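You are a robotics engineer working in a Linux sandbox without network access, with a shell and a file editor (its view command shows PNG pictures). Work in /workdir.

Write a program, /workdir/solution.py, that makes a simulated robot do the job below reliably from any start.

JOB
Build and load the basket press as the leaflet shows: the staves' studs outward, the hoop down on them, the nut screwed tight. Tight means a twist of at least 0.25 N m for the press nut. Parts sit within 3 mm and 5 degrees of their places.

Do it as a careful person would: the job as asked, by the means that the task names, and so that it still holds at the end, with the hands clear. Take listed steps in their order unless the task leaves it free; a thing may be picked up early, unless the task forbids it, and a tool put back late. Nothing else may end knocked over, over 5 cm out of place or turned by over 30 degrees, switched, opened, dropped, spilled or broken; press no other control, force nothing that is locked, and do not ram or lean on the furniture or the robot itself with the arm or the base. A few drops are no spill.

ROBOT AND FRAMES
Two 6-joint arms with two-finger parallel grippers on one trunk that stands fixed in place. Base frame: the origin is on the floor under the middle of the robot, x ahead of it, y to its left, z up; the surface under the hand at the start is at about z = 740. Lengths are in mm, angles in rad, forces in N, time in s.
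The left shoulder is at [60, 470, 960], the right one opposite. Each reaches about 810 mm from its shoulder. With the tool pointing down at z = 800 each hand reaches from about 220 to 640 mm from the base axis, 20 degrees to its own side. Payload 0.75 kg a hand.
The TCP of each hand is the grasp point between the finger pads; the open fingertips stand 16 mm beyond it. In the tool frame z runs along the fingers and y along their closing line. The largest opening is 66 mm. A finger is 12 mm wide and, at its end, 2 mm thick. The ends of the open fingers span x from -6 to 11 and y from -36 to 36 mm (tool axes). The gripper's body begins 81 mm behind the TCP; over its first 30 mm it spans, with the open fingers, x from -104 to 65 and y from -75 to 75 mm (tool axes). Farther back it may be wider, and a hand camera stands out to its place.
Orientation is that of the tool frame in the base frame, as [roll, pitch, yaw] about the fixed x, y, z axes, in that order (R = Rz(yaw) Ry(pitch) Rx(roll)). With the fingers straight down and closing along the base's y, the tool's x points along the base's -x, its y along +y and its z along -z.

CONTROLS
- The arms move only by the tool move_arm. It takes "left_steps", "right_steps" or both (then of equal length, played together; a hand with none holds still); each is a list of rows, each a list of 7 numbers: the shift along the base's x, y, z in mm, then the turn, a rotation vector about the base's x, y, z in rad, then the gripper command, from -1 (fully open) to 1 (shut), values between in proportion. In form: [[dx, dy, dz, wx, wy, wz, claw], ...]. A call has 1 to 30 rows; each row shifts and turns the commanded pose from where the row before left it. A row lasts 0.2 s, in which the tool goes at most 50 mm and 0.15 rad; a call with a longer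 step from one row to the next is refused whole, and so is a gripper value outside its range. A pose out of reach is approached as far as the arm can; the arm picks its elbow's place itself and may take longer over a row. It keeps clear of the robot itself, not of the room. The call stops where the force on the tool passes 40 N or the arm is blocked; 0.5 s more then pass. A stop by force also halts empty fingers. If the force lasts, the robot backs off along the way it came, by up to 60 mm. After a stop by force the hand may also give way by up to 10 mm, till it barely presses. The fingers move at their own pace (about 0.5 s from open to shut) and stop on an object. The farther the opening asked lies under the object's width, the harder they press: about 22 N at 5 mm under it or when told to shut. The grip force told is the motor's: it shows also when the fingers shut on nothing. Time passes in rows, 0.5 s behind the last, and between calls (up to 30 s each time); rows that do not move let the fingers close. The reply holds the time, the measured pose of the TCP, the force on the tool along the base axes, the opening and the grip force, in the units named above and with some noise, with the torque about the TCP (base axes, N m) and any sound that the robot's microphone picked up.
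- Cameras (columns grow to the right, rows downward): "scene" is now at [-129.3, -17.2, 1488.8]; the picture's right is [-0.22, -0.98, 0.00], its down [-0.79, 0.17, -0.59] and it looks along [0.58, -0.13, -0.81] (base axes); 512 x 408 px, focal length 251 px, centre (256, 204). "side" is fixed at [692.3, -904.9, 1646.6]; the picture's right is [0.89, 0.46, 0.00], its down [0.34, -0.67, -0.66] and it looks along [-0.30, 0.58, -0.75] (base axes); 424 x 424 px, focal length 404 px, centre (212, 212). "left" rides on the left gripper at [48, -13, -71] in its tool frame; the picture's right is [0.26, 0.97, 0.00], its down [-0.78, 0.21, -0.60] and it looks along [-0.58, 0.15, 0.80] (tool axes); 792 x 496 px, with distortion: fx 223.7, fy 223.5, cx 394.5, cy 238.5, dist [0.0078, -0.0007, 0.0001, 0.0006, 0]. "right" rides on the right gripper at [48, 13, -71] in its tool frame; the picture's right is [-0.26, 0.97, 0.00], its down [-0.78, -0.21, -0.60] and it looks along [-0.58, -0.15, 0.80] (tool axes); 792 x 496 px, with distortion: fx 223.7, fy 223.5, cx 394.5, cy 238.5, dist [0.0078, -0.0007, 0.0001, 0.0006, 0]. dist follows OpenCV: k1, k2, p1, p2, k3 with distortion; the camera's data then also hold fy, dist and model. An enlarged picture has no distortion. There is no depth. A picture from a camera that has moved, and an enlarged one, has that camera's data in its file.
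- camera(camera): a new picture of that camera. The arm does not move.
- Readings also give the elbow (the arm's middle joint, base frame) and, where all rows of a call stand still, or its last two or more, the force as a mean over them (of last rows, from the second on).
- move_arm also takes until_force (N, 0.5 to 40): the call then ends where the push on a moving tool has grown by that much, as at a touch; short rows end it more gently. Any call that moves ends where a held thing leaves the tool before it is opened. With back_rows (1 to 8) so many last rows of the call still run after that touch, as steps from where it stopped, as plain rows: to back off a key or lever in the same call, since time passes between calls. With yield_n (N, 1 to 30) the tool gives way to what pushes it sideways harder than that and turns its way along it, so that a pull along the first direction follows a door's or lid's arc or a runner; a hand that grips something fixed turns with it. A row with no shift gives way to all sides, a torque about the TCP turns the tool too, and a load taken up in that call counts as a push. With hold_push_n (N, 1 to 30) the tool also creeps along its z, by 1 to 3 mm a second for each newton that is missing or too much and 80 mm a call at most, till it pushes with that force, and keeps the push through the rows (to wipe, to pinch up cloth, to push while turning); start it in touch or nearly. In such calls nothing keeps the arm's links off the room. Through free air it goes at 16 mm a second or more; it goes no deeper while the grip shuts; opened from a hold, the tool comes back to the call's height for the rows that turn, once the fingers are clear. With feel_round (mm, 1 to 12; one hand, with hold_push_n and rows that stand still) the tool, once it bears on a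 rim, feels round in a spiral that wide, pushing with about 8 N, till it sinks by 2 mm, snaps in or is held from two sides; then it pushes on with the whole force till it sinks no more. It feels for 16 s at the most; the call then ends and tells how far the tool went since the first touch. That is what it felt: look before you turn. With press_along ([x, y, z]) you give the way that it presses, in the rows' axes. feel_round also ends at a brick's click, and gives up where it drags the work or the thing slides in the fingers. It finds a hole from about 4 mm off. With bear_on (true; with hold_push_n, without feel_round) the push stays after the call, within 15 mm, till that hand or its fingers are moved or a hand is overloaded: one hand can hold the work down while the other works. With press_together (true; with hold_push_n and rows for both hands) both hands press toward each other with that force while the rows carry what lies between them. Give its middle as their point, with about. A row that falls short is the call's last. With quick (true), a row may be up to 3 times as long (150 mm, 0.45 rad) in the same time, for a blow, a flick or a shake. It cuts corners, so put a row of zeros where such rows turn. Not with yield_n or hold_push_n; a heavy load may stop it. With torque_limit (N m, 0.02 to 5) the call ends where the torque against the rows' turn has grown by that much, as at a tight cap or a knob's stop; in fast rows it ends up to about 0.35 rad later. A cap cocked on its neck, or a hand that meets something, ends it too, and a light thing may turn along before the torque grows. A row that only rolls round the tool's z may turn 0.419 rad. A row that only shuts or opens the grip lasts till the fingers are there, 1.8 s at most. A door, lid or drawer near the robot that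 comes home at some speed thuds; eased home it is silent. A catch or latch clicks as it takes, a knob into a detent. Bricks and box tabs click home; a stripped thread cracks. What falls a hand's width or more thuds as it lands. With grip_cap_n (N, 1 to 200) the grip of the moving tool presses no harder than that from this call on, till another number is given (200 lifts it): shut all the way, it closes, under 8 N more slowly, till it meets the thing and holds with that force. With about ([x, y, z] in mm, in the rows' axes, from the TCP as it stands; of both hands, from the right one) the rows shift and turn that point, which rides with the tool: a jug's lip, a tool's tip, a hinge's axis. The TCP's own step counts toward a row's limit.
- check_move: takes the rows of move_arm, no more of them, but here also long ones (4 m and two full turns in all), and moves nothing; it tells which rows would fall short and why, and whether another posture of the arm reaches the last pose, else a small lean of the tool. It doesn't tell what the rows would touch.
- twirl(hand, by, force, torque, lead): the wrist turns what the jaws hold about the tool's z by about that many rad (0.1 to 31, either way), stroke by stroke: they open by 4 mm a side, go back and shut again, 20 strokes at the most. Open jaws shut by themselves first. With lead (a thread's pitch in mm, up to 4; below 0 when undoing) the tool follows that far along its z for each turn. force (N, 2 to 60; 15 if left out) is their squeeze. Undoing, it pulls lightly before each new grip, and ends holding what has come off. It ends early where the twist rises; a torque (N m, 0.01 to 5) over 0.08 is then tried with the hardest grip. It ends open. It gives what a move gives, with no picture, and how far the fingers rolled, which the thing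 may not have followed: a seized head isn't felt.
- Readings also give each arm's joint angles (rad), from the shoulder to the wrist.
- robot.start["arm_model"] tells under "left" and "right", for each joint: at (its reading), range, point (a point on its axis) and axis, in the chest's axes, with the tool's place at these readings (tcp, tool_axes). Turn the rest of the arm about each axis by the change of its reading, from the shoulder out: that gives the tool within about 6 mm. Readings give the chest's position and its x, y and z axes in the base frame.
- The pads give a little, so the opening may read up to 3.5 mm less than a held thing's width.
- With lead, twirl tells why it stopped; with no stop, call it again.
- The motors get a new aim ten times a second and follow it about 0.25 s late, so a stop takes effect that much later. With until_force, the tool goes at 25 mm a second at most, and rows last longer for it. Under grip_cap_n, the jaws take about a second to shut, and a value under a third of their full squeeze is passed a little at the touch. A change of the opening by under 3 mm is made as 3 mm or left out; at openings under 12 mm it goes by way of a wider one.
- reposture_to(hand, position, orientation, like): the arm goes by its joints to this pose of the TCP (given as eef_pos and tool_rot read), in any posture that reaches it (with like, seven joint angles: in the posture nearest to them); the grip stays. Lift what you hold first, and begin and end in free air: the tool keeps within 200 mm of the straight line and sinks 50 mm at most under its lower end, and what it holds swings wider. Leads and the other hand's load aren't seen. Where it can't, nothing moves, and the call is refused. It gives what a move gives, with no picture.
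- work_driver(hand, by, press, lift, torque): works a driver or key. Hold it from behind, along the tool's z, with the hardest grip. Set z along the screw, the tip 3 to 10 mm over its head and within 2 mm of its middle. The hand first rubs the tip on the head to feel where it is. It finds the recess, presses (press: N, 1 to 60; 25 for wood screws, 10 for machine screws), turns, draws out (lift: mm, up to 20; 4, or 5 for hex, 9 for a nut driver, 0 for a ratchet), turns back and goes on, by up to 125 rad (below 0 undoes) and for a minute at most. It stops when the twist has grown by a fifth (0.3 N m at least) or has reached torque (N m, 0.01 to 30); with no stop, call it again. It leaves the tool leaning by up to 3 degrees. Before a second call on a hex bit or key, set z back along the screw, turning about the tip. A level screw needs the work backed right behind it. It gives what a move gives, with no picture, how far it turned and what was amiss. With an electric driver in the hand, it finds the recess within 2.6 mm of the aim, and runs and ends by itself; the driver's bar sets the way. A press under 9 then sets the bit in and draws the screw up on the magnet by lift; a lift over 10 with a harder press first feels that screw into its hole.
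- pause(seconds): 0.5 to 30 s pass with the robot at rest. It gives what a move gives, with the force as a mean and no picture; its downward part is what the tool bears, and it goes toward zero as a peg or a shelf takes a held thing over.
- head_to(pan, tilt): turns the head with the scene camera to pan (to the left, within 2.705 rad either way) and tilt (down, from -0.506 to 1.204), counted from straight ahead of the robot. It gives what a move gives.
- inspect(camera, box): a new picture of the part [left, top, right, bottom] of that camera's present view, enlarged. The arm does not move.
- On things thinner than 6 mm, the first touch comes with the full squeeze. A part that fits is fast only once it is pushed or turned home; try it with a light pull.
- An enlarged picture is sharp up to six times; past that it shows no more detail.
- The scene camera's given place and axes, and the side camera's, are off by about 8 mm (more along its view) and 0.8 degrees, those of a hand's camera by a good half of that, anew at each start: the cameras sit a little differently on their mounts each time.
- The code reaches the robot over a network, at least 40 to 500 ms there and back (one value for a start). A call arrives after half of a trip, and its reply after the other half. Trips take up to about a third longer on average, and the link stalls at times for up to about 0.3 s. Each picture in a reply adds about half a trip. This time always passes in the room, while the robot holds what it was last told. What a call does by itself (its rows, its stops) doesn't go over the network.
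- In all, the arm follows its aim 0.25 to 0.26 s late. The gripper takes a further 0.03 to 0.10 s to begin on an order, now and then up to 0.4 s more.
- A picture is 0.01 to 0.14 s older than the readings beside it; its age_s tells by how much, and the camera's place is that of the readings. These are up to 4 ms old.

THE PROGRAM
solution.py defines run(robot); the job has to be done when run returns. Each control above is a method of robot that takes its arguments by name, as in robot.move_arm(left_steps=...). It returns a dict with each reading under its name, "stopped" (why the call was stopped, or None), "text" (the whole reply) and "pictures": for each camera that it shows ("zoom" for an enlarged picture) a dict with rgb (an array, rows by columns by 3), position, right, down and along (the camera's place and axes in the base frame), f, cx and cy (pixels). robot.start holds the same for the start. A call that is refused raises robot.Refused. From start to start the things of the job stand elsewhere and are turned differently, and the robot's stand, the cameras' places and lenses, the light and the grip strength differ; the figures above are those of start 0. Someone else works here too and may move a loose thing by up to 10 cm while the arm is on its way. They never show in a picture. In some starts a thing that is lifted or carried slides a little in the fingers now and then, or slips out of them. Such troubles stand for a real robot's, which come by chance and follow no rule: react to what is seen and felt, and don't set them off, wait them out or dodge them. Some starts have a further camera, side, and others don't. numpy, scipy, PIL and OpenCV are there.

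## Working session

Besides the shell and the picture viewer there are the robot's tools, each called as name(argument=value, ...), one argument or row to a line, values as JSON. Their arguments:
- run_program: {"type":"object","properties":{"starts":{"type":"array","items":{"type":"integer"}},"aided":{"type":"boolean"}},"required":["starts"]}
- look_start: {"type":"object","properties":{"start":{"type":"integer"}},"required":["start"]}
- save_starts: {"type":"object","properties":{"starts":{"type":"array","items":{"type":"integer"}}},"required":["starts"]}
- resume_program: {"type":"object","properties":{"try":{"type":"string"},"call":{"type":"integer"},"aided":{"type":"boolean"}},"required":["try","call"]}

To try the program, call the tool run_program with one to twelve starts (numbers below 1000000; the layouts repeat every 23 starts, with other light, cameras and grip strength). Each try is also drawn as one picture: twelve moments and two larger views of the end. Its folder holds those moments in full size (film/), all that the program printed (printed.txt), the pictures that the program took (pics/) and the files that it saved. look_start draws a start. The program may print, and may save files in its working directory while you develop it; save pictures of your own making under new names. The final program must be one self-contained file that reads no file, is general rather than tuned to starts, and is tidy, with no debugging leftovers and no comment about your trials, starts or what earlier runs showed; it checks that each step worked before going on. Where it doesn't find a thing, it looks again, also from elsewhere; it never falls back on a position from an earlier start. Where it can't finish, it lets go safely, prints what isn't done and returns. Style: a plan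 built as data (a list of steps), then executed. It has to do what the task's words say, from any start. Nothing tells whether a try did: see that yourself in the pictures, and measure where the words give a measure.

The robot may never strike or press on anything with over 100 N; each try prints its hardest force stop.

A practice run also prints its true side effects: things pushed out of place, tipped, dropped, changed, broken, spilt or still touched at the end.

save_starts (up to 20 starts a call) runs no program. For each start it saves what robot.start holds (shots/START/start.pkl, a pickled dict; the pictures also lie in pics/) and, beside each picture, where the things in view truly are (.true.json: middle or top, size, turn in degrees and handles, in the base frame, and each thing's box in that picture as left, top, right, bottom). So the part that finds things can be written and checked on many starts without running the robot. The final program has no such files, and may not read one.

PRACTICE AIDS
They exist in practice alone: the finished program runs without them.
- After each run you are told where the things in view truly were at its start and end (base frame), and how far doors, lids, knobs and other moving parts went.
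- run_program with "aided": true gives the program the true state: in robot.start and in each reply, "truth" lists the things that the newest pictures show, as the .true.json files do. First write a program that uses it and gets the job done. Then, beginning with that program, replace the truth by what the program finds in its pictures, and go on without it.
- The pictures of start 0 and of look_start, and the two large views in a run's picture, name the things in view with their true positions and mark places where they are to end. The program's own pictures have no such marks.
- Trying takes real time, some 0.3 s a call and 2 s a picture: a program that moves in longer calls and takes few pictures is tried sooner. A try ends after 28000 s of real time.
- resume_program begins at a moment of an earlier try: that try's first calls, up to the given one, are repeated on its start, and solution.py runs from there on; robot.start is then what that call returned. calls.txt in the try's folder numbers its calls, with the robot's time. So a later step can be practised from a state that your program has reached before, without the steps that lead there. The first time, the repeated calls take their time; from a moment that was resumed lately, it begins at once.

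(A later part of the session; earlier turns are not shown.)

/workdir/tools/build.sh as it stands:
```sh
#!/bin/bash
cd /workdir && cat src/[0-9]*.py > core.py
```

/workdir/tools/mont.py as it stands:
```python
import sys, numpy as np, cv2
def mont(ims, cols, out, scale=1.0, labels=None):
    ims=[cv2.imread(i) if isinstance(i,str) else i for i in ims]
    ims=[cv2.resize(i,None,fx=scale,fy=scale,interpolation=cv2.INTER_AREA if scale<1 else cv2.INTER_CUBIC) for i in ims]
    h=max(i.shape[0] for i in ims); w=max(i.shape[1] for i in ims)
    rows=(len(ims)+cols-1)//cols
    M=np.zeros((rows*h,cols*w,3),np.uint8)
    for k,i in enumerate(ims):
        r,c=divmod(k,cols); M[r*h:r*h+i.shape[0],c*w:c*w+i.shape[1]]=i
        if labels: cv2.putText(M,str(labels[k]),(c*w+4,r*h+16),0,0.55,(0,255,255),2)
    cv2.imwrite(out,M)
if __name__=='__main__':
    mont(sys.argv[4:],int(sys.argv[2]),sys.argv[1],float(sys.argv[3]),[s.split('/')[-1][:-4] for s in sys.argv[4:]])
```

run_program(
  starts=[0,5,8,21],
)

```text
start 0: the program ran to its end; ended at 133 s after 68 calls; force stops 0; side effects: none; picture: runs/010_start0/film.png
truly, at the start (base frame, mm): oak stave middle [308.0, 195.0, 792.0], turned -113.0 degrees; oak stave middle [306.0, 292.0, 792.0], turned 86.0 degrees; oak stave middle [524.0, -269.0, 792.0], turned 156.0 degrees; oak stave middle [520.0, -189.0, 792.0], turned 50.0 degrees; oak stave middle [243.0, 203.0, 792.0], turned -15.0 degrees; oak stave middle [534.0, 56.0, 792.0], turned 10.0 degrees; oak stave middle [232.0, -226.0, 792.0], turned -169.0 degrees; oak stave middle [468.0, -326.0, 792.0], turned 54.0 degrees; iron hoop middle [488.0, -524.0, 748.0], turned -27.0 degrees; pomace parcel middle [456.0, -104.0, 780.0],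 turned 126.0 degrees; half board middle [280.0, -364.0, 753.0], turned -55.0 degrees; press block middle [271.0, -708.0, 753.0], turned 79.0 degrees; pomace parcel middle [312.0, 92.0, 780.0], turned -75.0 degrees; half board middle [259.0, -561.0, 753.0], turned -21.0 degrees; press block middle [420.0, -699.0, 753.0], turned -32.0 degrees; press nut middle [236.0, -14.0, 756.0], turned 87.0 degrees
truly, at the end (base frame, mm): oak stave middle [308.0, 195.0, 792.0], turned -113.0 degrees; oak stave middle [306.0, 292.0, 792.0], turned 86.0 degrees; oak stave middle [524.0, -269.0, 792.0], turned 156.0 degrees; oak stave middle [520.0, -189.0, 792.0], turned 50.0 degrees; oak stave middle [243.0, 203.0, 792.0], turned -15.0 degrees; oak stave middle [534.0, 56.0, 792.0], turned 10.0 degrees; oak stave middle [232.0, -226.0, 792.0], turned -169.0 degrees; oak stave middle [468.0, -326.0, 792.0], turned 54.0 degrees; iron hoop middle [488.0, -524.0, 748.0], turned -27.0 degrees; pomace parcel middle [456.0, -104.0, 780.0], turned 126.0 degrees; half board middle [280.0, -364.0, 753.0], turned -55.0 degrees; press block middle [271.0, -708.0, 753.0], turned 79.0 degrees; pomace parcel middle [312.0, 92.0, 780.0], turned -75.0 degrees; half board middle [259.0, -561.0, 753.0], turned -21.0 degrees; press block middle [420.0, -699.0, 753.0], turned -32.0 degrees; press nut middle [236.0, -14.0, 756.0], turned 87.0 degrees
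7, [-0.5, -200.5]), (1004.7, [-512.5, -200.5])]
first 0.5172136984449701 0.5809267189845576
scene press 0.84 392 [-14.42   1.99  19.66  -0.48  -0.23  -0.41] [0.76 0.33 0.89 0.15 0.16 0.21]
scene rack 0.88 224 [-0.76 12.57 16.27 -0.07  0.32 -0.2 ] [0.23 0.85 1.04 0.23 0.31 0.22]
right press 0.8 392 [-20.45   2.95   4.03   0.8    0.8    3.28] [0.19 0.38 0.41 0.18 0.12 0.19]
right press 0.82 396 [12.88 -4.82  2.74 -0.75  0.14 -0.38] [0.17 0.16 0.27 0.11 0.11 0.17]
right rack 0.79 228 [-1.19  2.55 -1.48 -0.01 -0.07  0.04] [0.13 0.12 0.36 0.36 0.27 0.06]
right press 0.79 391 [ 0.7  -0.83 -0.65  0.07  0.11  0.06] [0.26 0.17 0.29 0.12 0.16 0.2 ]
right press 0.78 389 [ 0.45 -0.06  0.03 -0.07 -0.08 -0.05] [0.25 0.23 0.25 0.12 0.12 0.17]
right rack 0.79 228 [ 0.76  0.18 -0.11  0.05 -0.18  0.1 ] [0.22 0.15 0.34 0.17 0.14 0.05]
right press 0.77 393 [ 0.48 -0.65 -0.57  0.02 -0.19 -0.1 ] [0.21 0.35 0.33 0.14 0.11 0.19]
right rack 0.81 228 [-0.59 -0.23 -0.46 -0.38  0.09 -0.06] [0.14 0.3  0.55 0.32 0.35 0.14]
right press 0.84 389 [ 0.2  -0.03  0.24  0.06 -0.04 -0.02] [0.21 0.15 0.3  0.1  0.14 0.16]
right press 0.81 380 [-0.39  0.22  0.27  0.11  0.25  0.01] [0.2  0.19 0.38 0.15 0.16 0.16]
left rack 0.78 232 [-6.93  6.03  0.11  0.25  1.21  0.77] [0.15 0.13 0.43 0.25 0.24 0.06]
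left rack 0.84 225 [ 0.49  2.06  0.96 -0.64 -0.04  0.09] [0.18 0.35 0.64 0.34 0.42 0.18]
left rack 0.82 228 [-2.73  1.97  0.36 -0.56  0.29  0.04] [0.27 0.13 0.41 0.26 0.15 0.05]
left rack 0.79 224 [0.47 0.05 0.52 0.1  0.1  0.01] [0.24 0.18 0.43 0.28 0.22 0.09]
left rack 0.89 225 [-0.07  0.17  0.14 -0.04 -0.08  0.01] [0.46 0.33 0.49 0.19 0.14 0.09]
left press 0.77 395 [ 0.88  0.32  0.86 -0.13 -0.05  0.13] [0.25 0.43 0.33 0.14 0.13 0.22]
left rack 0.79 225 [-0.28 -0.45 -0.2  -0.07 -0.07 -0.04] [0.16 0.17 0.4  0.31 0.23 0.07]
left press 0.85 392 [ 0.14  0.11  0.15 -0.1  -0.09 -0.09] [0.16 0.26 0.31 0.12 0.09 0.18]
res [0.27 0.2  0.3  0.31 0.28 0.13] [0.43 0.64 0.23 0.32 0.22 0.42 0.37 0.65 0.42 0.7  0.27 0.67 0.74 0.43 0.28 0.28 0.26 0.41 0.29 0.3 ]
scene [ 6.97  2.92 17.24 -0.31 -0.69 -0.28]
right [-2.1   1.11  0.76 -0.04 -0.03  0.    0.46 -0.04  0.2  -0.71 -2.32  2.05 -0.01 -0.   -0.03 -3.78 -2.89  1.96  0.28  0.03  0.09]
left [ 2.25  1.3   1.72  0.1  -0.01  0.    0.07  0.19 -0.    0.58  0.39  0.35 -0.05 -0.01  0.    3.48 -1.51 -1.93 -0.11 -0.15  0.02]
press [ 383.63 -198.1   740.      0.      0.      0.  ]
rack [432.9   82.29 740.     0.     0.     1.57]
press dist 423.59539829974995 83.3896074295044

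start 5: the program ran to its end; ended at 129 s after 64 calls; force stops 0; side effects: none; picture: runs/010_start5/film.png
truly, at the start (base frame, mm): oak stave middle [517.0, 59.0, 792.0], turned -14.0 degrees; oak stave middle [641.0, 70.0, 792.0], turned -61.0 degrees; oak stave middle [364.0, 219.0, 792.0], turned 129.0 degrees; oak stave middle [432.0, 77.0, 792.0], turned 24.0 degrees; oak stave middle [641.0, 156.0, 792.0], turned 97.0 degrees; oak stave middle [457.0, 426.0, 792.0], turned 97.0 degrees; oak stave middle [633.0, 255.0, 792.0], turned -66.0 degrees; oak stave middle [311.0, 55.0, 792.0], turned -108.0 degrees; iron hoop middle [534.0, -230.0, 748.0], turned 71.0 degrees; pomace parcel middle [268.0, -99.0, 780.0], turned 99.0 degrees; half board middle [286.0, -231.0, 753.0], turned -34.0 degrees; press block middle [357.0, -571.0, 753.0], turned 177.0 degrees; pomace parcel middle [283.0, 246.0, 780.0], turned -61.0 degrees; half board middle [381.0, -396.0, 753.0], turned 103.0 degrees; press block middle [604.0, -442.0, 753.0], turned 108.0 degrees; press nut middle [292.0, 133.0, 756.0], turned -70.0 degrees
truly, at the end (base frame, mm): oak stave middle [517.0, 59.0, 792.0], turned -14.0 degrees; oak stave middle [641.0, 70.0, 792.0], turned -61.0 degrees; oak stave middle [364.0, 219.0, 792.0], turned 129.0 degrees; oak stave middle [432.0, 77.0, 792.0], turned 24.0 degrees; oak stave middle [641.0, 156.0, 792.0], turned 97.0 degrees; oak stave middle [457.0, 426.0, 792.0], turned 97.0 degrees; oak stave middle [633.0, 255.0, 792.0], turned -66.0 degrees; oak stave middle [311.0, 55.0, 792.0], turned -108.0 degrees; iron hoop middle [534.0, -230.0, 748.0], turned 71.0 degrees; pomace parcel middle [268.0, -99.0,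 780.0], turned 99.0 degrees; half board middle [286.0, -231.0, 753.0], turned -34.0 degrees; press block middle [357.0, -571.0, 753.0], turned 177.0 degrees; pomace parcel middle [283.0, 246.0, 780.0], turned -61.0 degrees; half board middle [381.0, -396.0, 753.0], turned 103.0 degrees; press block middle [604.0, -442.0, 753.0], turned 108.0 degrees; press nut middle [292.0, 133.0, 756.0], turned -70.0 degrees
, (1064.1, [-512.5, -20.5])]
first 0.7845339052690468 0.7793431766528346
scene press 0.79 403 [ 0.97 -0.97 -0.88 -0.76 -0.24 -0.31] [0.84 0.21 0.94 0.14 0.17 0.2 ]
scene rack 0.87 224 [ 0.92 -4.14 -5.07 -0.04  0.65 -0.51] [0.4  1.02 1.2  0.22 0.26 0.19]
right press 0.77 394 [ 5.33 27.5  12.88  2.55  1.26 -0.38] [0.23 0.48 0.44 0.19 0.14 0.23]
right press 0.87 393 [-10.46  -6.23  -3.45   0.31   1.09   0.26] [0.19 0.17 0.34 0.14 0.14 0.16]
right rack 0.76 222 [ 0.6  -0.51  1.01 -0.26 -0.17  0.14] [0.27 0.12 0.4  0.31 0.16 0.06]
right press 0.73 392 [-0.94  2.02  1.64  0.46 -0.13 -0.06] [0.22 0.35 0.25 0.14 0.13 0.2 ]
right press 0.81 384 [0.38 0.31 0.29 0.03 0.24 0.25] [0.17 0.17 0.26 0.14 0.15 0.14]
right press 0.79 388 [ 1.    0.52  0.47  0.05 -0.06 -0.15] [0.34 0.2  0.27 0.12 0.14 0.2 ]
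right rack 0.88 225 [ 0.34 -0.33 -0.23 -0.01 -0.02  0.14] [0.17 0.39 0.43 0.18 0.21 0.16]
right press 0.8 395 [-0.38 -0.14 -0.23  0.02  0.06  0.06] [0.31 0.47 0.48 0.19 0.15 0.23]
right press 0.84 391 [-0.03 -0.01  0.16 -0.03  0.02 -0.01] [0.14 0.17 0.29 0.12 0.09 0.16]
right press 0.81 393 [ 0.11  0.31  0.2   0.1   0.07 -0.01] [0.17 0.19 0.31 0.12 0.11 0.16]
left rack 0.64 227 [-16.41  22.21  -5.43  -3.58   2.61   3.13] [0.24 0.15 0.64 0.35 0.51 0.08]
left rack 0.88 228 [ 15.75 -11.36  -3.12   3.65   0.46   2.01] [0.18 0.37 0.58 0.28 0.32 0.17]
left rack 0.42 227 [19.9  -6.59 14.66 -2.31  0.92 -0.33] [0.51 0.23 0.88 0.74 0.7  0.1 ]
left rack 0.82 232 [ 3.77  7.42 -9.66  2.15 -1.04  1.68] [0.29 0.43 0.42 0.16 0.14 0.13]
left rack 0.82 230 [-5.04 -6.45  2.05  0.73 -1.99  0.96] [0.33 0.26 0.55 0.24 0.19 0.09]
left rack 0.9 227 [-3.2  -2.33  4.77  1.85  1.07 -0.88] [0.41 0.33 0.46 0.18 0.13 0.09]
left rack 0.82 228 [ 0.22 -0.2   0.54  0.21  0.14  0.05] [0.1  0.19 0.3  0.16 0.18 0.09]
left press 0.87 384 [ 0.74  0.54  1.1  -0.07  0.03  0.07] [0.21 0.16 0.31 0.09 0.12 0.16]
res [5.19 0.58 2.51 2.48 0.69 0.32] [ 0.56  0.35  0.57  0.24  0.18  0.49  0.7   0.39  0.38  0.22  0.18  0.34 10.35  1.66 23.7   1.38  0.85  1.48  0.54  0.45]
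scene [-2.8  -3.93 -0.33 -0.17 -1.07 -0.14]
right [-1.66  1.89  0.56 -0.2  -0.15  0.01  0.72  0.34 -0.25 -2.89 -0.5  -0.18 -0.   -0.06 -0.01  5.44  0.93 -1.39 -0.56 -0.01 -0.01]
left [ 0.44 -3.03  1.15  0.04 -0.28 -0.01 -1.3   0.69 -0.32  3.63 -0.72  1.75  0.1  -0.02  0.05 -3.48  0.35 -0.66 -0.15 -0.32  0.08]
press [431.88 -51.46 740.     0.     0.    -0.  ]
rack [482.53 228.67 740.     0.     0.     1.57]
press dist 559.5826507808365 80.54342889785767

start 8: the program ran to its end; ended at 106 s after 63 calls; force stops 0; side effects: none; picture: runs/010_start8/film.png
truly, at the start (base frame, mm): oak stave middle [597.0, 382.0, 792.0], turned -80.0 degrees; oak stave middle [576.0, 171.0, 792.0], turned -54.0 degrees; oak stave middle [618.0, -59.0, 747.0], turned -81.0 degrees; oak stave middle [250.0, -28.0, 792.0], turned 175.0 degrees; oak stave middle [607.0, 111.0, 792.0], turned 131.0 degrees; oak stave middle [573.0, 12.0, 792.0], turned 145.0 degrees; oak stave middle [630.0, 281.0, 792.0], turned 20.0 degrees; oak stave middle [437.0, 72.0, 792.0], turned -179.0 degrees; iron hoop middle [545.0, -263.0, 748.0], turned 81.0 degrees; pomace parcel middle [328.0, 188.0, 780.0], turned -178.0 degrees; half board middle [333.0, -197.0, 753.0], turned -117.0 degrees; press block middle [318.0, -573.0, 753.0], turned -124.0 degrees; pomace parcel middle [281.0, 308.0, 780.0], turned 128.0 degrees; half board middle [372.0, -336.0, 753.0], turned 122.0 degrees; press block middle [473.0, -415.0, 753.0], turned -51.0 degrees; press nut middle [373.0, 313.0, 756.0], turned -2.0 degrees
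truly, at the end (base frame, mm): oak stave middle [597.0, 382.0, 792.0], turned -80.0 degrees; oak stave middle [576.0, 171.0, 792.0], turned -54.0 degrees; oak stave middle [618.0, -59.0, 747.0], turned -81.0 degrees; oak stave middle [250.0, -28.0, 792.0], turned 175.0 degrees; oak stave middle [607.0, 111.0, 792.0], turned 131.0 degrees; oak stave middle [573.0, 12.0, 792.0], turned 145.0 degrees; oak stave middle [630.0, 281.0, 792.0], turned 20.0 degrees; oak stave middle [437.0, 72.0, 792.0], turned -179.0 degrees; iron hoop middle [545.0, -263.0, 748.0], turned 81.0 degrees; pomace parcel middle [328.0, 188.0, 780.0], turned -178.0 degrees; half board middle [333.0, -197.0, 753.0], turned -117.0 degrees; press block middle [318.0, -573.0, 753.0], turned -124.0 degrees; pomace parcel middle [281.0, 308.0, 780.0], turned 128.0 degrees; half board middle [372.0, -336.0, 753.0], turned 122.0 degrees; press block middle [473.0, -415.0, 753.0], turned -51.0 degrees; press nut middle [373.0, 313.0, 756.0], turned -2.0 degrees
5]), (927.4, [-0.5, -76.5]), (927.4, [-512.5, -76.5])]
first 0.8272187669846253 0.8917686035770761
scene press 0.85 403 [ 1.33 -0.06 -0.79 -0.02 -0.56  0.12] [0.88 0.23 1.01 0.15 0.18 0.23]
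scene rack 0.9 224 [ 0.38 -1.27 -1.39 -0.43 -0.04 -0.02] [0.48 1.15 1.37 0.25 0.29 0.21]
right press 0.83 394 [ 18.3  -30.41 -20.46  -3.77  -1.22  -1.05] [0.21 0.42 0.42 0.18 0.14 0.18]
right rack 0.81 229 [17.17 17.55 13.07 -0.51 -2.68  0.16] [0.26 0.28 0.5  0.27 0.24 0.11]
right press 0.84 385 [-0.61  1.02  0.93 -0.22 -0.07 -0.53] [0.19 0.21 0.26 0.11 0.1  0.13]
right press 0.81 395 [ 0.3  -1.15 -0.6  -0.09 -0.03  0.11] [0.15 0.19 0.27 0.1  0.09 0.14]
right press 0.8 392 [ 1.    0.75  0.57 -0.02 -0.03 -0.17] [0.36 0.33 0.31 0.15 0.15 0.23]
right rack 0.83 230 [ 0.51  0.72 -0.72  0.1  -0.26  0.14] [0.24 0.16 0.35 0.18 0.15 0.06]
right press 0.84 396 [ 0.1  -0.65 -0.76 -0.1  -0.07  0.04] [0.24 0.37 0.39 0.16 0.12 0.21]
right press 0.85 397 [-0.18  0.1   0.27  0.04  0.   -0.13] [0.2  0.18 0.36 0.12 0.15 0.15]
right press 0.85 382 [-1.03 -0.49 -0.51  0.04  0.17 -0.21] [0.15 0.16 0.21 0.1  0.09 0.12]
right press 0.81 392 [ 0.03  0.21 -0.21 -0.01  0.01  0.03] [0.19 0.25 0.36 0.14 0.12 0.16]
left rack 0.79 230 [ 9.65 -5.49 -3.1  -0.83 -2.66 -3.73] [0.2  0.23 0.6  0.33 0.36 0.1 ]
left rack 0.74 233 [-5.12 -5.68  1.43 -0.11 -0.18  0.15] [0.16 0.12 0.34 0.37 0.21 0.07]
left rack 0.75 227 [ 0.99 -0.18 -0.77 -0.34 -0.13 -0.03] [0.39 0.14 0.45 0.28 0.14 0.06]
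left press 0.76 392 [ 4.68  2.51 -0.2   0.16 -0.04  0.21] [0.32 0.24 0.25 0.12 0.13 0.15]
left rack 0.84 227 [ 0.3   1.3  -0.    1.88  0.18 -0.19] [0.23 0.16 0.67 0.48 0.36 0.07]
left rack 0.88 222 [ 0.81 -0.93 -0.81 -0.28 -0.22  0.31] [0.43 0.33 0.44 0.17 0.12 0.09]
left press 0.82 382 [ 0.48  0.14  0.28  0.08  0.39 -0.05] [0.22 0.11 0.22 0.08 0.2  0.11]
left rack 0.8 226 [-0.6   0.16 -0.35  0.11 -0.06  0.09] [0.1  0.2  0.35 0.23 0.25 0.11]
res [0.32 0.42 0.35 0.55 0.29 0.4 ] [0.55 0.32 1.17 0.45 0.7  0.59 0.4  0.68 0.78 0.52 0.82 0.22 0.4  0.75 0.38 0.27 2.24 0.47 0.63 0.54]
scene [ 3.05 -3.96 -3.2  -0.43  0.28  0.31]
right [ 1.   -2.14  1.2   0.04 -0.05 -0.01 -1.8   0.04  0.1   4.53  1.82 -2.61 -0.05 -0.06 -0.03  2.3   3.42 -1.49 -0.03 -0.42 -0.1 ]
left [-1.64  3.66  1.37  0.03 -0.26  0.    0.33  0.26  0.2  -2.17 -0.72 -3.   -0.    0.01  0.   -2.92 -1.17  2.57 -0.06  0.03 -0.11]
press [427.1  -50.27 740.     0.     0.    -0.01]
rack [478.99 229.84 740.     0.     0.     1.56]
press dist 558.5666936416683 72.22995209693909

start 21: the program ran to its end; ended at 133 s after 63 calls; force stops 0; side effects: none; picture: runs/010_start21/film.png
truly, at the start (base frame, mm): oak stave middle [576.0, -97.0, 792.0], turned -21.0 degrees; oak stave middle [441.0, 319.0, 792.0], turned -60.0 degrees; oak stave middle [630.0, 220.0, 792.0], turned 69.0 degrees; oak stave middle [395.0, 274.0, 792.0], turned -103.0 degrees; oak stave middle [313.0, 62.0, 792.0], turned -171.0 degrees; oak stave middle [628.0, 73.0, 792.0], turned -27.0 degrees; oak stave middle [368.0, -6.0, 792.0], turned 67.0 degrees; oak stave middle [327.0, -60.0, 792.0], turned 76.0 degrees; iron hoop middle [531.0, -412.0, 748.0], turned 179.0 degrees; pomace parcel middle [330.0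, 303.0, 780.0], turned 117.0 degrees; half board middle [307.0, -345.0, 753.0], turned -177.0 degrees; press block middle [257.0, -563.0, 753.0], turned -154.0 degrees; pomace parcel middle [328.0, 182.0, 780.0], turned -19.0 degrees; half board middle [282.0, -450.0, 753.0], turned -66.0 degrees; press block middle [419.0, -566.0, 753.0], turned -151.0 degrees; press nut middle [449.0, -288.0, 756.0], turned 54.0 degrees
truly, at the end (base frame, mm): oak stave middle [576.0, -97.0, 792.0], turned -21.0 degrees; oak stave middle [441.0, 319.0, 792.0], turned -60.0 degrees; oak stave middle [630.0, 220.0, 792.0], turned 69.0 degrees; oak stave middle [395.0, 274.0, 792.0], turned -103.0 degrees; oak stave middle [313.0, 62.0, 792.0], turned -171.0 degrees; oak stave middle [628.0, 73.0, 792.0], turned -27.0 degrees; oak stave middle [368.0, -6.0, 792.0], turned 67.0 degrees; oak stave middle [327.0, -60.0, 792.0], turned 76.0 degrees; iron hoop middle [531.0, -412.0, 748.0], turned 179.0 degrees; pomace parcel middle [330.0, 303.0, 780.0], turned 117.0 degrees; half board middle [307.0, -345.0, 753.0], turned -177.0 degrees; press block middle [257.0, -563.0, 753.0], turned -154.0 degrees; pomace parcel middle [328.0, 182.0, 780.0], turned -19.0 degrees; half board middle [282.0, -450.0, 753.0], turned -66.0 degrees; press block middle [419.0, -566.0, 753.0], turned -151.0 degrees; press nut middle [449.0, -288.0, 756.0], turned 54.0 degrees
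[-0.5, -172.5]), (850.4, [-512.5, -172.5])]
first 0.6673430604835224 0.6898958019251441
scene press 0.8 393 [ 5.61 -2.05 -8.33 -0.4   0.2  -0.07] [0.99 0.34 1.15 0.18 0.2  0.27]
scene rack 0.86 225 [  1.66  -9.67 -12.58   0.22   0.16  -0.2 ] [0.33 1.08 1.3  0.27 0.35 0.26]
right press 0.79 395 [18.22 -9.31  7.28  0.21 -1.82 -2.83] [0.21 0.42 0.45 0.21 0.14 0.2 ]
right rack 0.79 229 [ 4.35 15.89 -2.87  0.52 -0.74  1.38] [0.24 0.31 0.53 0.23 0.22 0.11]
right press 0.77 395 [ 4.85 -2.02 -0.2  -0.25  0.11 -0.25] [0.16 0.13 0.28 0.1  0.13 0.17]
right rack 0.75 225 [-0.4   1.39 -1.44 -0.34 -0.37  0.  ] [0.16 0.3  0.56 0.3  0.31 0.14]
right press 0.71 391 [-0.15 -0.7   0.8  -0.16 -0.37  0.06] [0.34 0.3  0.32 0.13 0.14 0.17]
right press 0.81 391 [-0.27  1.35 -0.47  0.06 -0.08  0.01] [0.21 0.16 0.3  0.13 0.17 0.15]
right press 0.79 393 [-0.27 -0.49  0.28  0.01  0.2   0.17] [0.29 0.42 0.45 0.19 0.15 0.22]
right press 0.8 396 [-0.07 -0.01  0.07 -0.04  0.17 -0.12] [0.17 0.19 0.36 0.15 0.14 0.15]
right press 0.74 385 [ 0.16  0.07  0.2  -0.02 -0.1  -0.15] [0.25 0.24 0.27 0.11 0.11 0.14]
right press 0.76 388 [ 0.7   0.61  0.72 -0.01 -0.19 -0.04] [0.22 0.12 0.23 0.08 0.12 0.13]
left rack 0.83 234 [  6.09 -18.98  -3.62  -2.97  -2.37  -3.47] [0.18 0.19 0.53 0.29 0.28 0.09]
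left rack 0.86 230 [ 4.34 -4.9  -0.16  0.43 -0.65 -0.27] [0.49 0.45 0.69 0.24 0.21 0.12]
left rack 0.79 232 [-0.79  0.02  0.36 -0.8   0.04  0.35] [0.34 0.11 0.42 0.26 0.14 0.06]
left press 0.76 391 [ 0.08  0.04 -0.4   0.16 -0.09 -0.02] [0.35 0.29 0.28 0.12 0.13 0.15]
left rack 0.89 223 [-0.24 -0.7  -0.07 -0.14 -0.06  0.05] [0.2  0.37 0.36 0.14 0.14 0.12]
left rack 0.81 223 [-0.33 -0.15 -0.26 -0.06 -0.    0.06] [0.45 0.36 0.49 0.19 0.14 0.12]
left rack 0.8 231 [-0.05  0.34  0.51  0.26 -0.03 -0.01] [0.11 0.1  0.28 0.24 0.19 0.05]
left press 0.79 393 [ 0.19  0.1  -0.14 -0.03  0.01  0.09] [0.28 0.37 0.39 0.16 0.13 0.19]
res [0.27 0.43 0.4  0.23 0.25 0.26] [0.31 0.54 0.45 0.41 0.83 0.78 1.32 0.67 0.38 0.48 0.35 0.63 0.19 0.47 0.46 0.31 0.57 0.27 0.43 0.24]
scene [ 6.58 -3.06 -8.02  0.13  0.01  0.59]
right [ 0.76 -0.16  0.62  0.1   0.08 -0.   -0.33 -0.    0.    0.06  2.6  -1.41  0.02 -0.12  0.02 -2.14 -3.59  5.55 -0.31  0.28 -0.07]
left [-0.16  2.46  0.02 -0.07  0.13  0.    0.39  0.25 -0.7  -2.37  1.38 -3.57 -0.05 -0.06  0.01  1.04  2.25 -1.03  0.   -0.07 -0.12]
press [ 425.01 -152.11  740.      0.      0.     -0.01]
rack [477.35 127.46 740.     0.     0.     1.56]
press dist 483.563560822334 79.36164665222168
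```

```bash
cd /workdir
python3 tools/mont.py v/a.png 5 0.5 runs/006_start0/pics/0{07,08,09,10,11,12,13,14,15,16,17,19,20,21,22,23,24,25,29,30}_zoom.png
```

```text
(no output)
```

View /workdir/v/a.png

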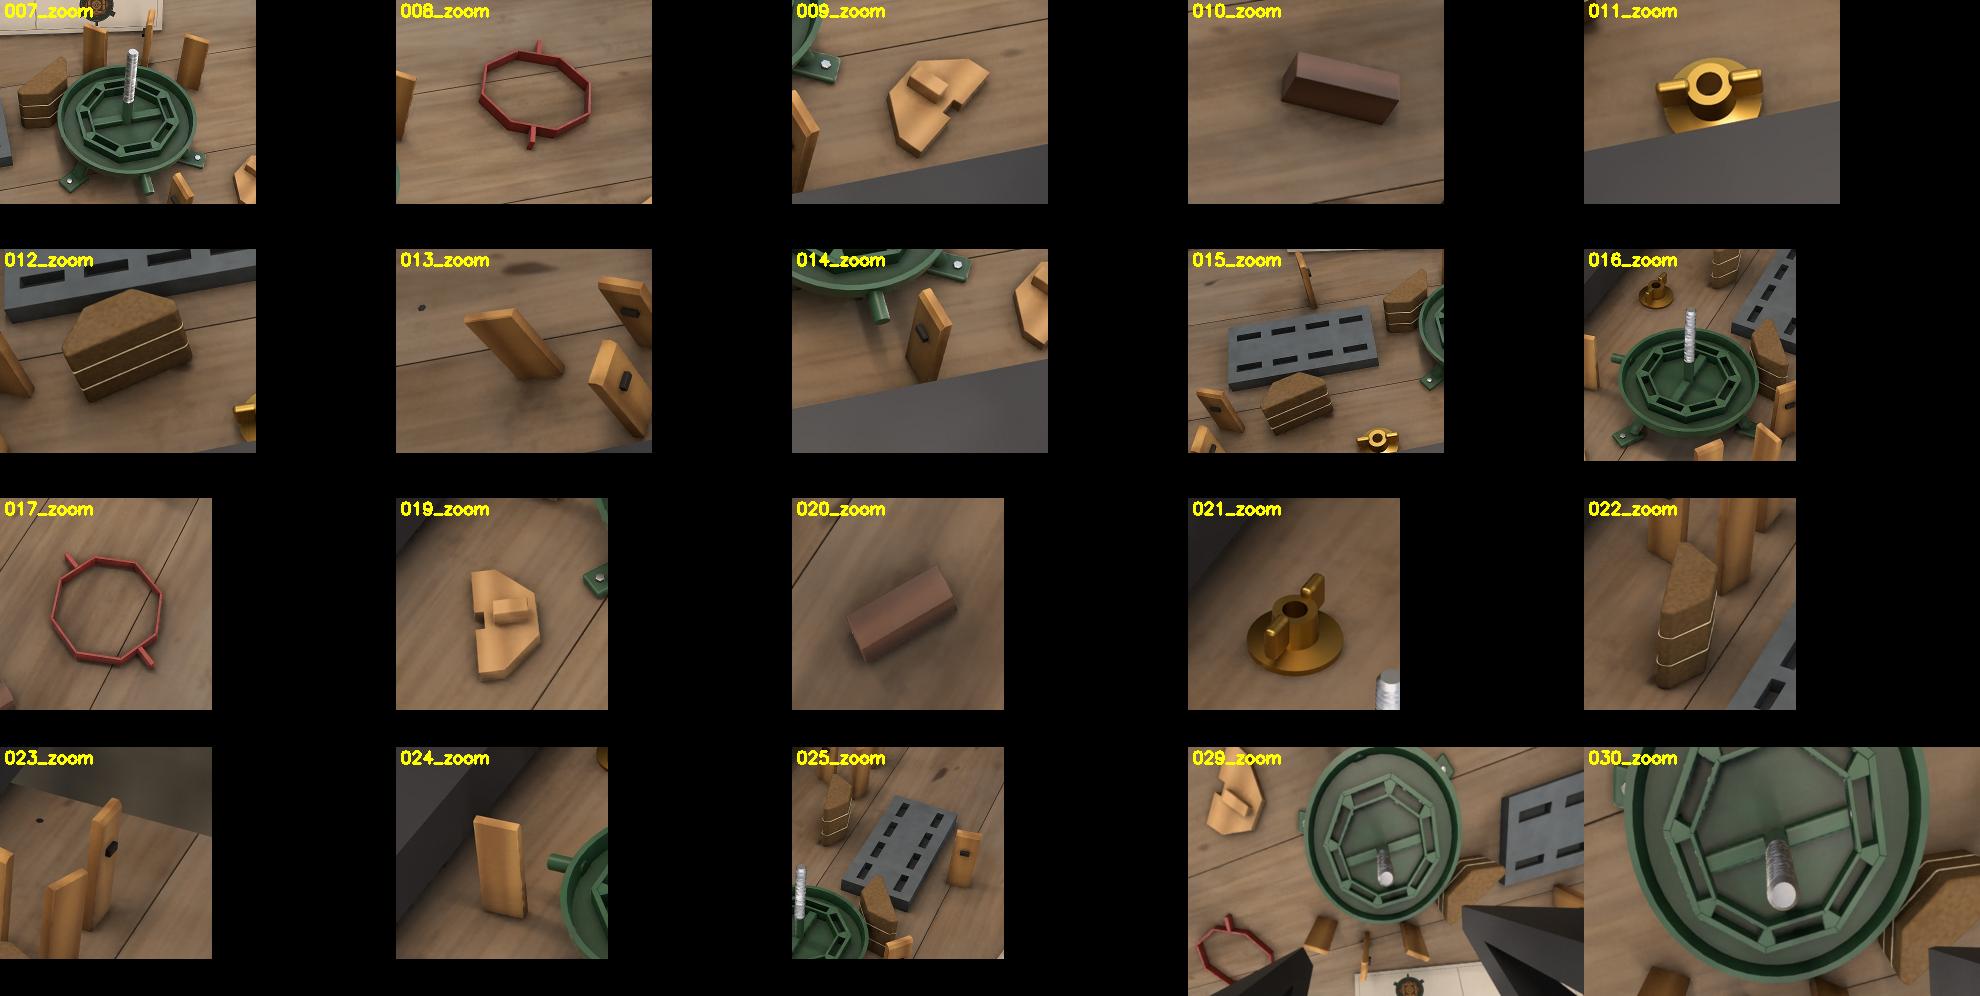

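```bash
cd /workdir && python3 tools/mont.py v/a.png 2 1.25 runs/004_start0/pics/14[56]_zoom.png runs/003_start0/pics/0{09,10}_zoom.png
```

```text
(no output)
```

View /workdir/v/a.png

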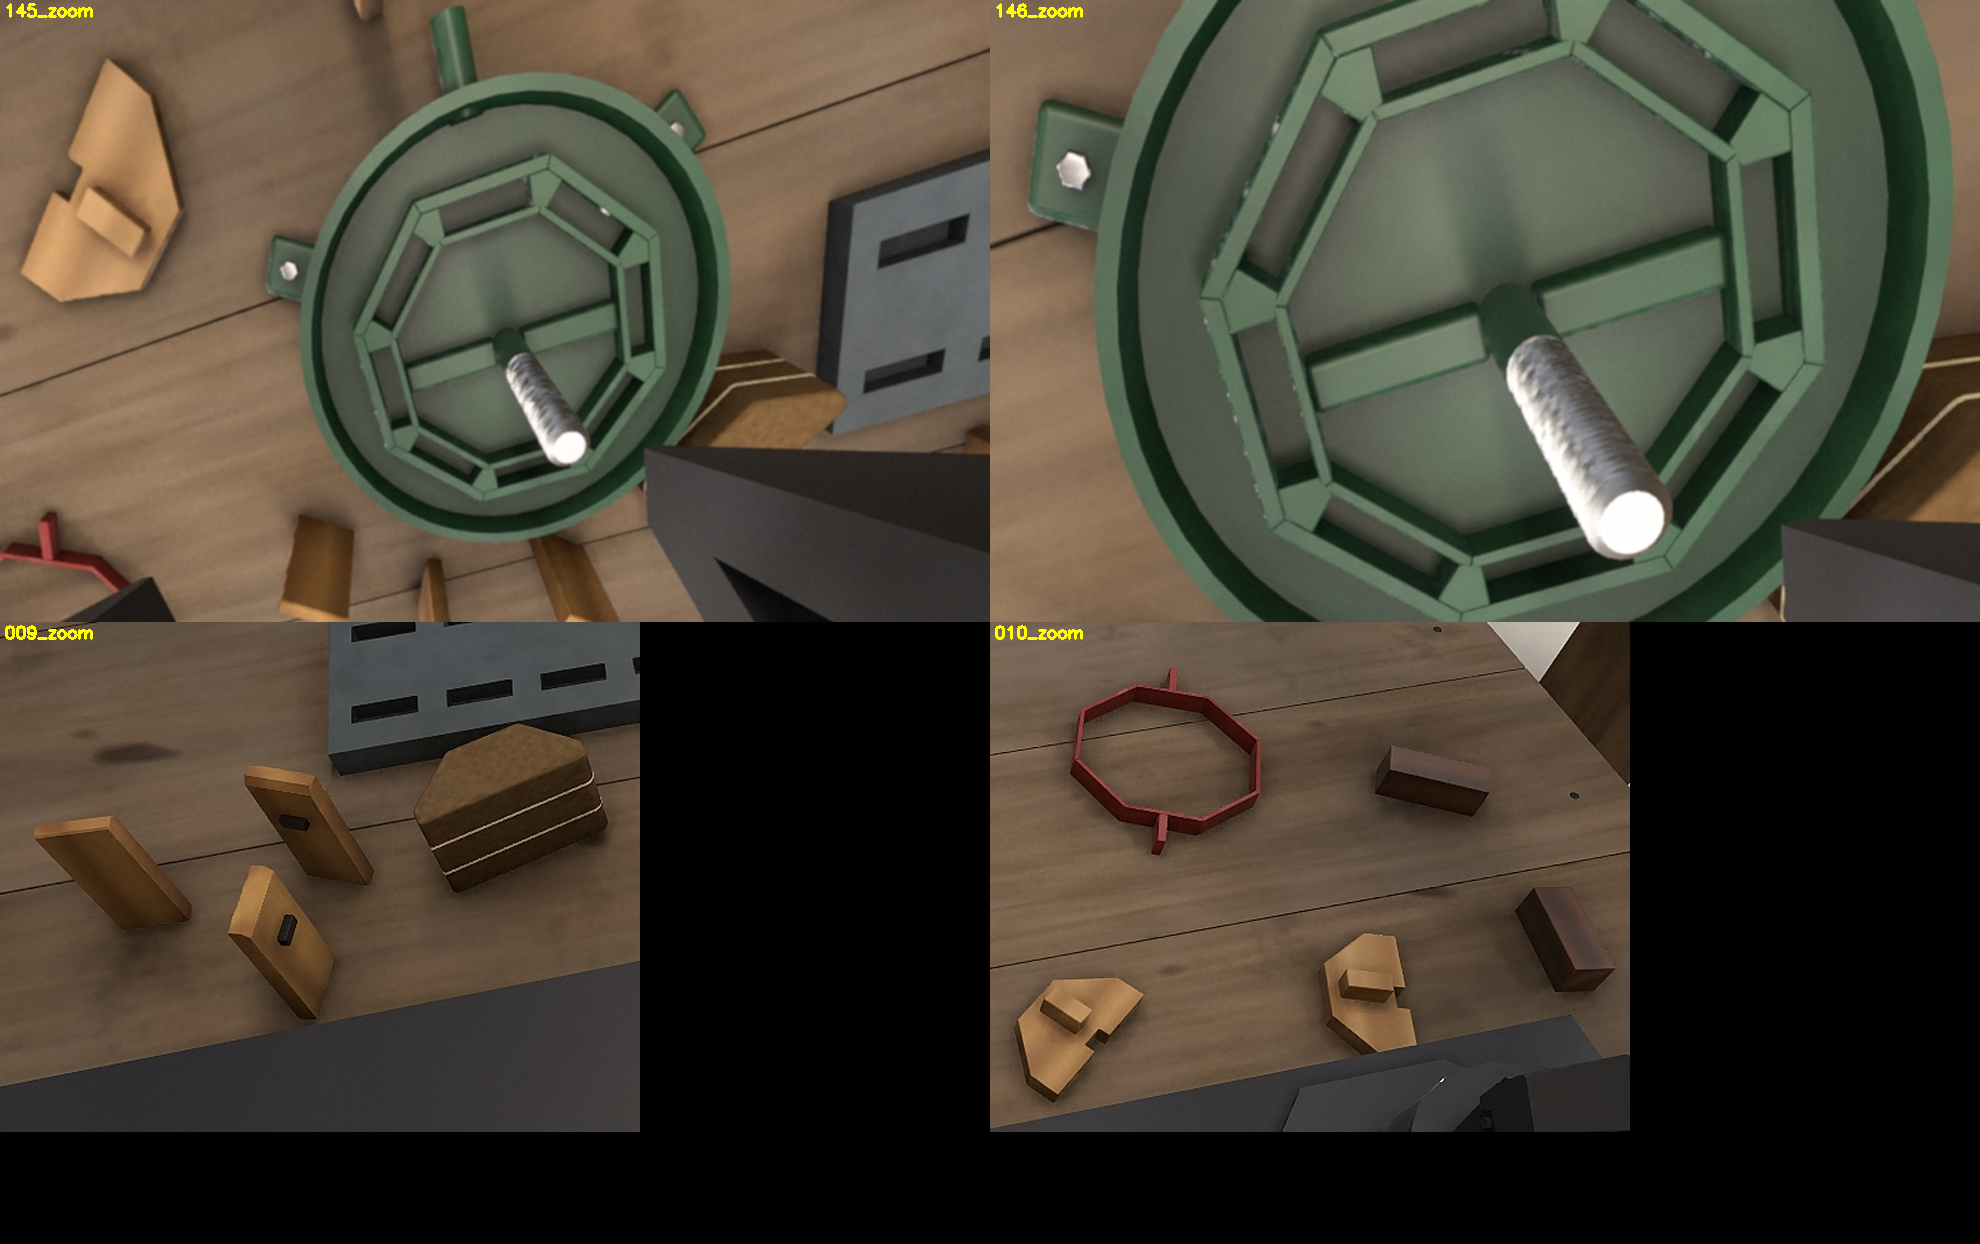

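```bash
cd /workdir && python3 tools/mont.py v/a.png 3 1.2 runs/003_start0/pics/00[2-7]_zoom.png
```

```text
(no output)
```

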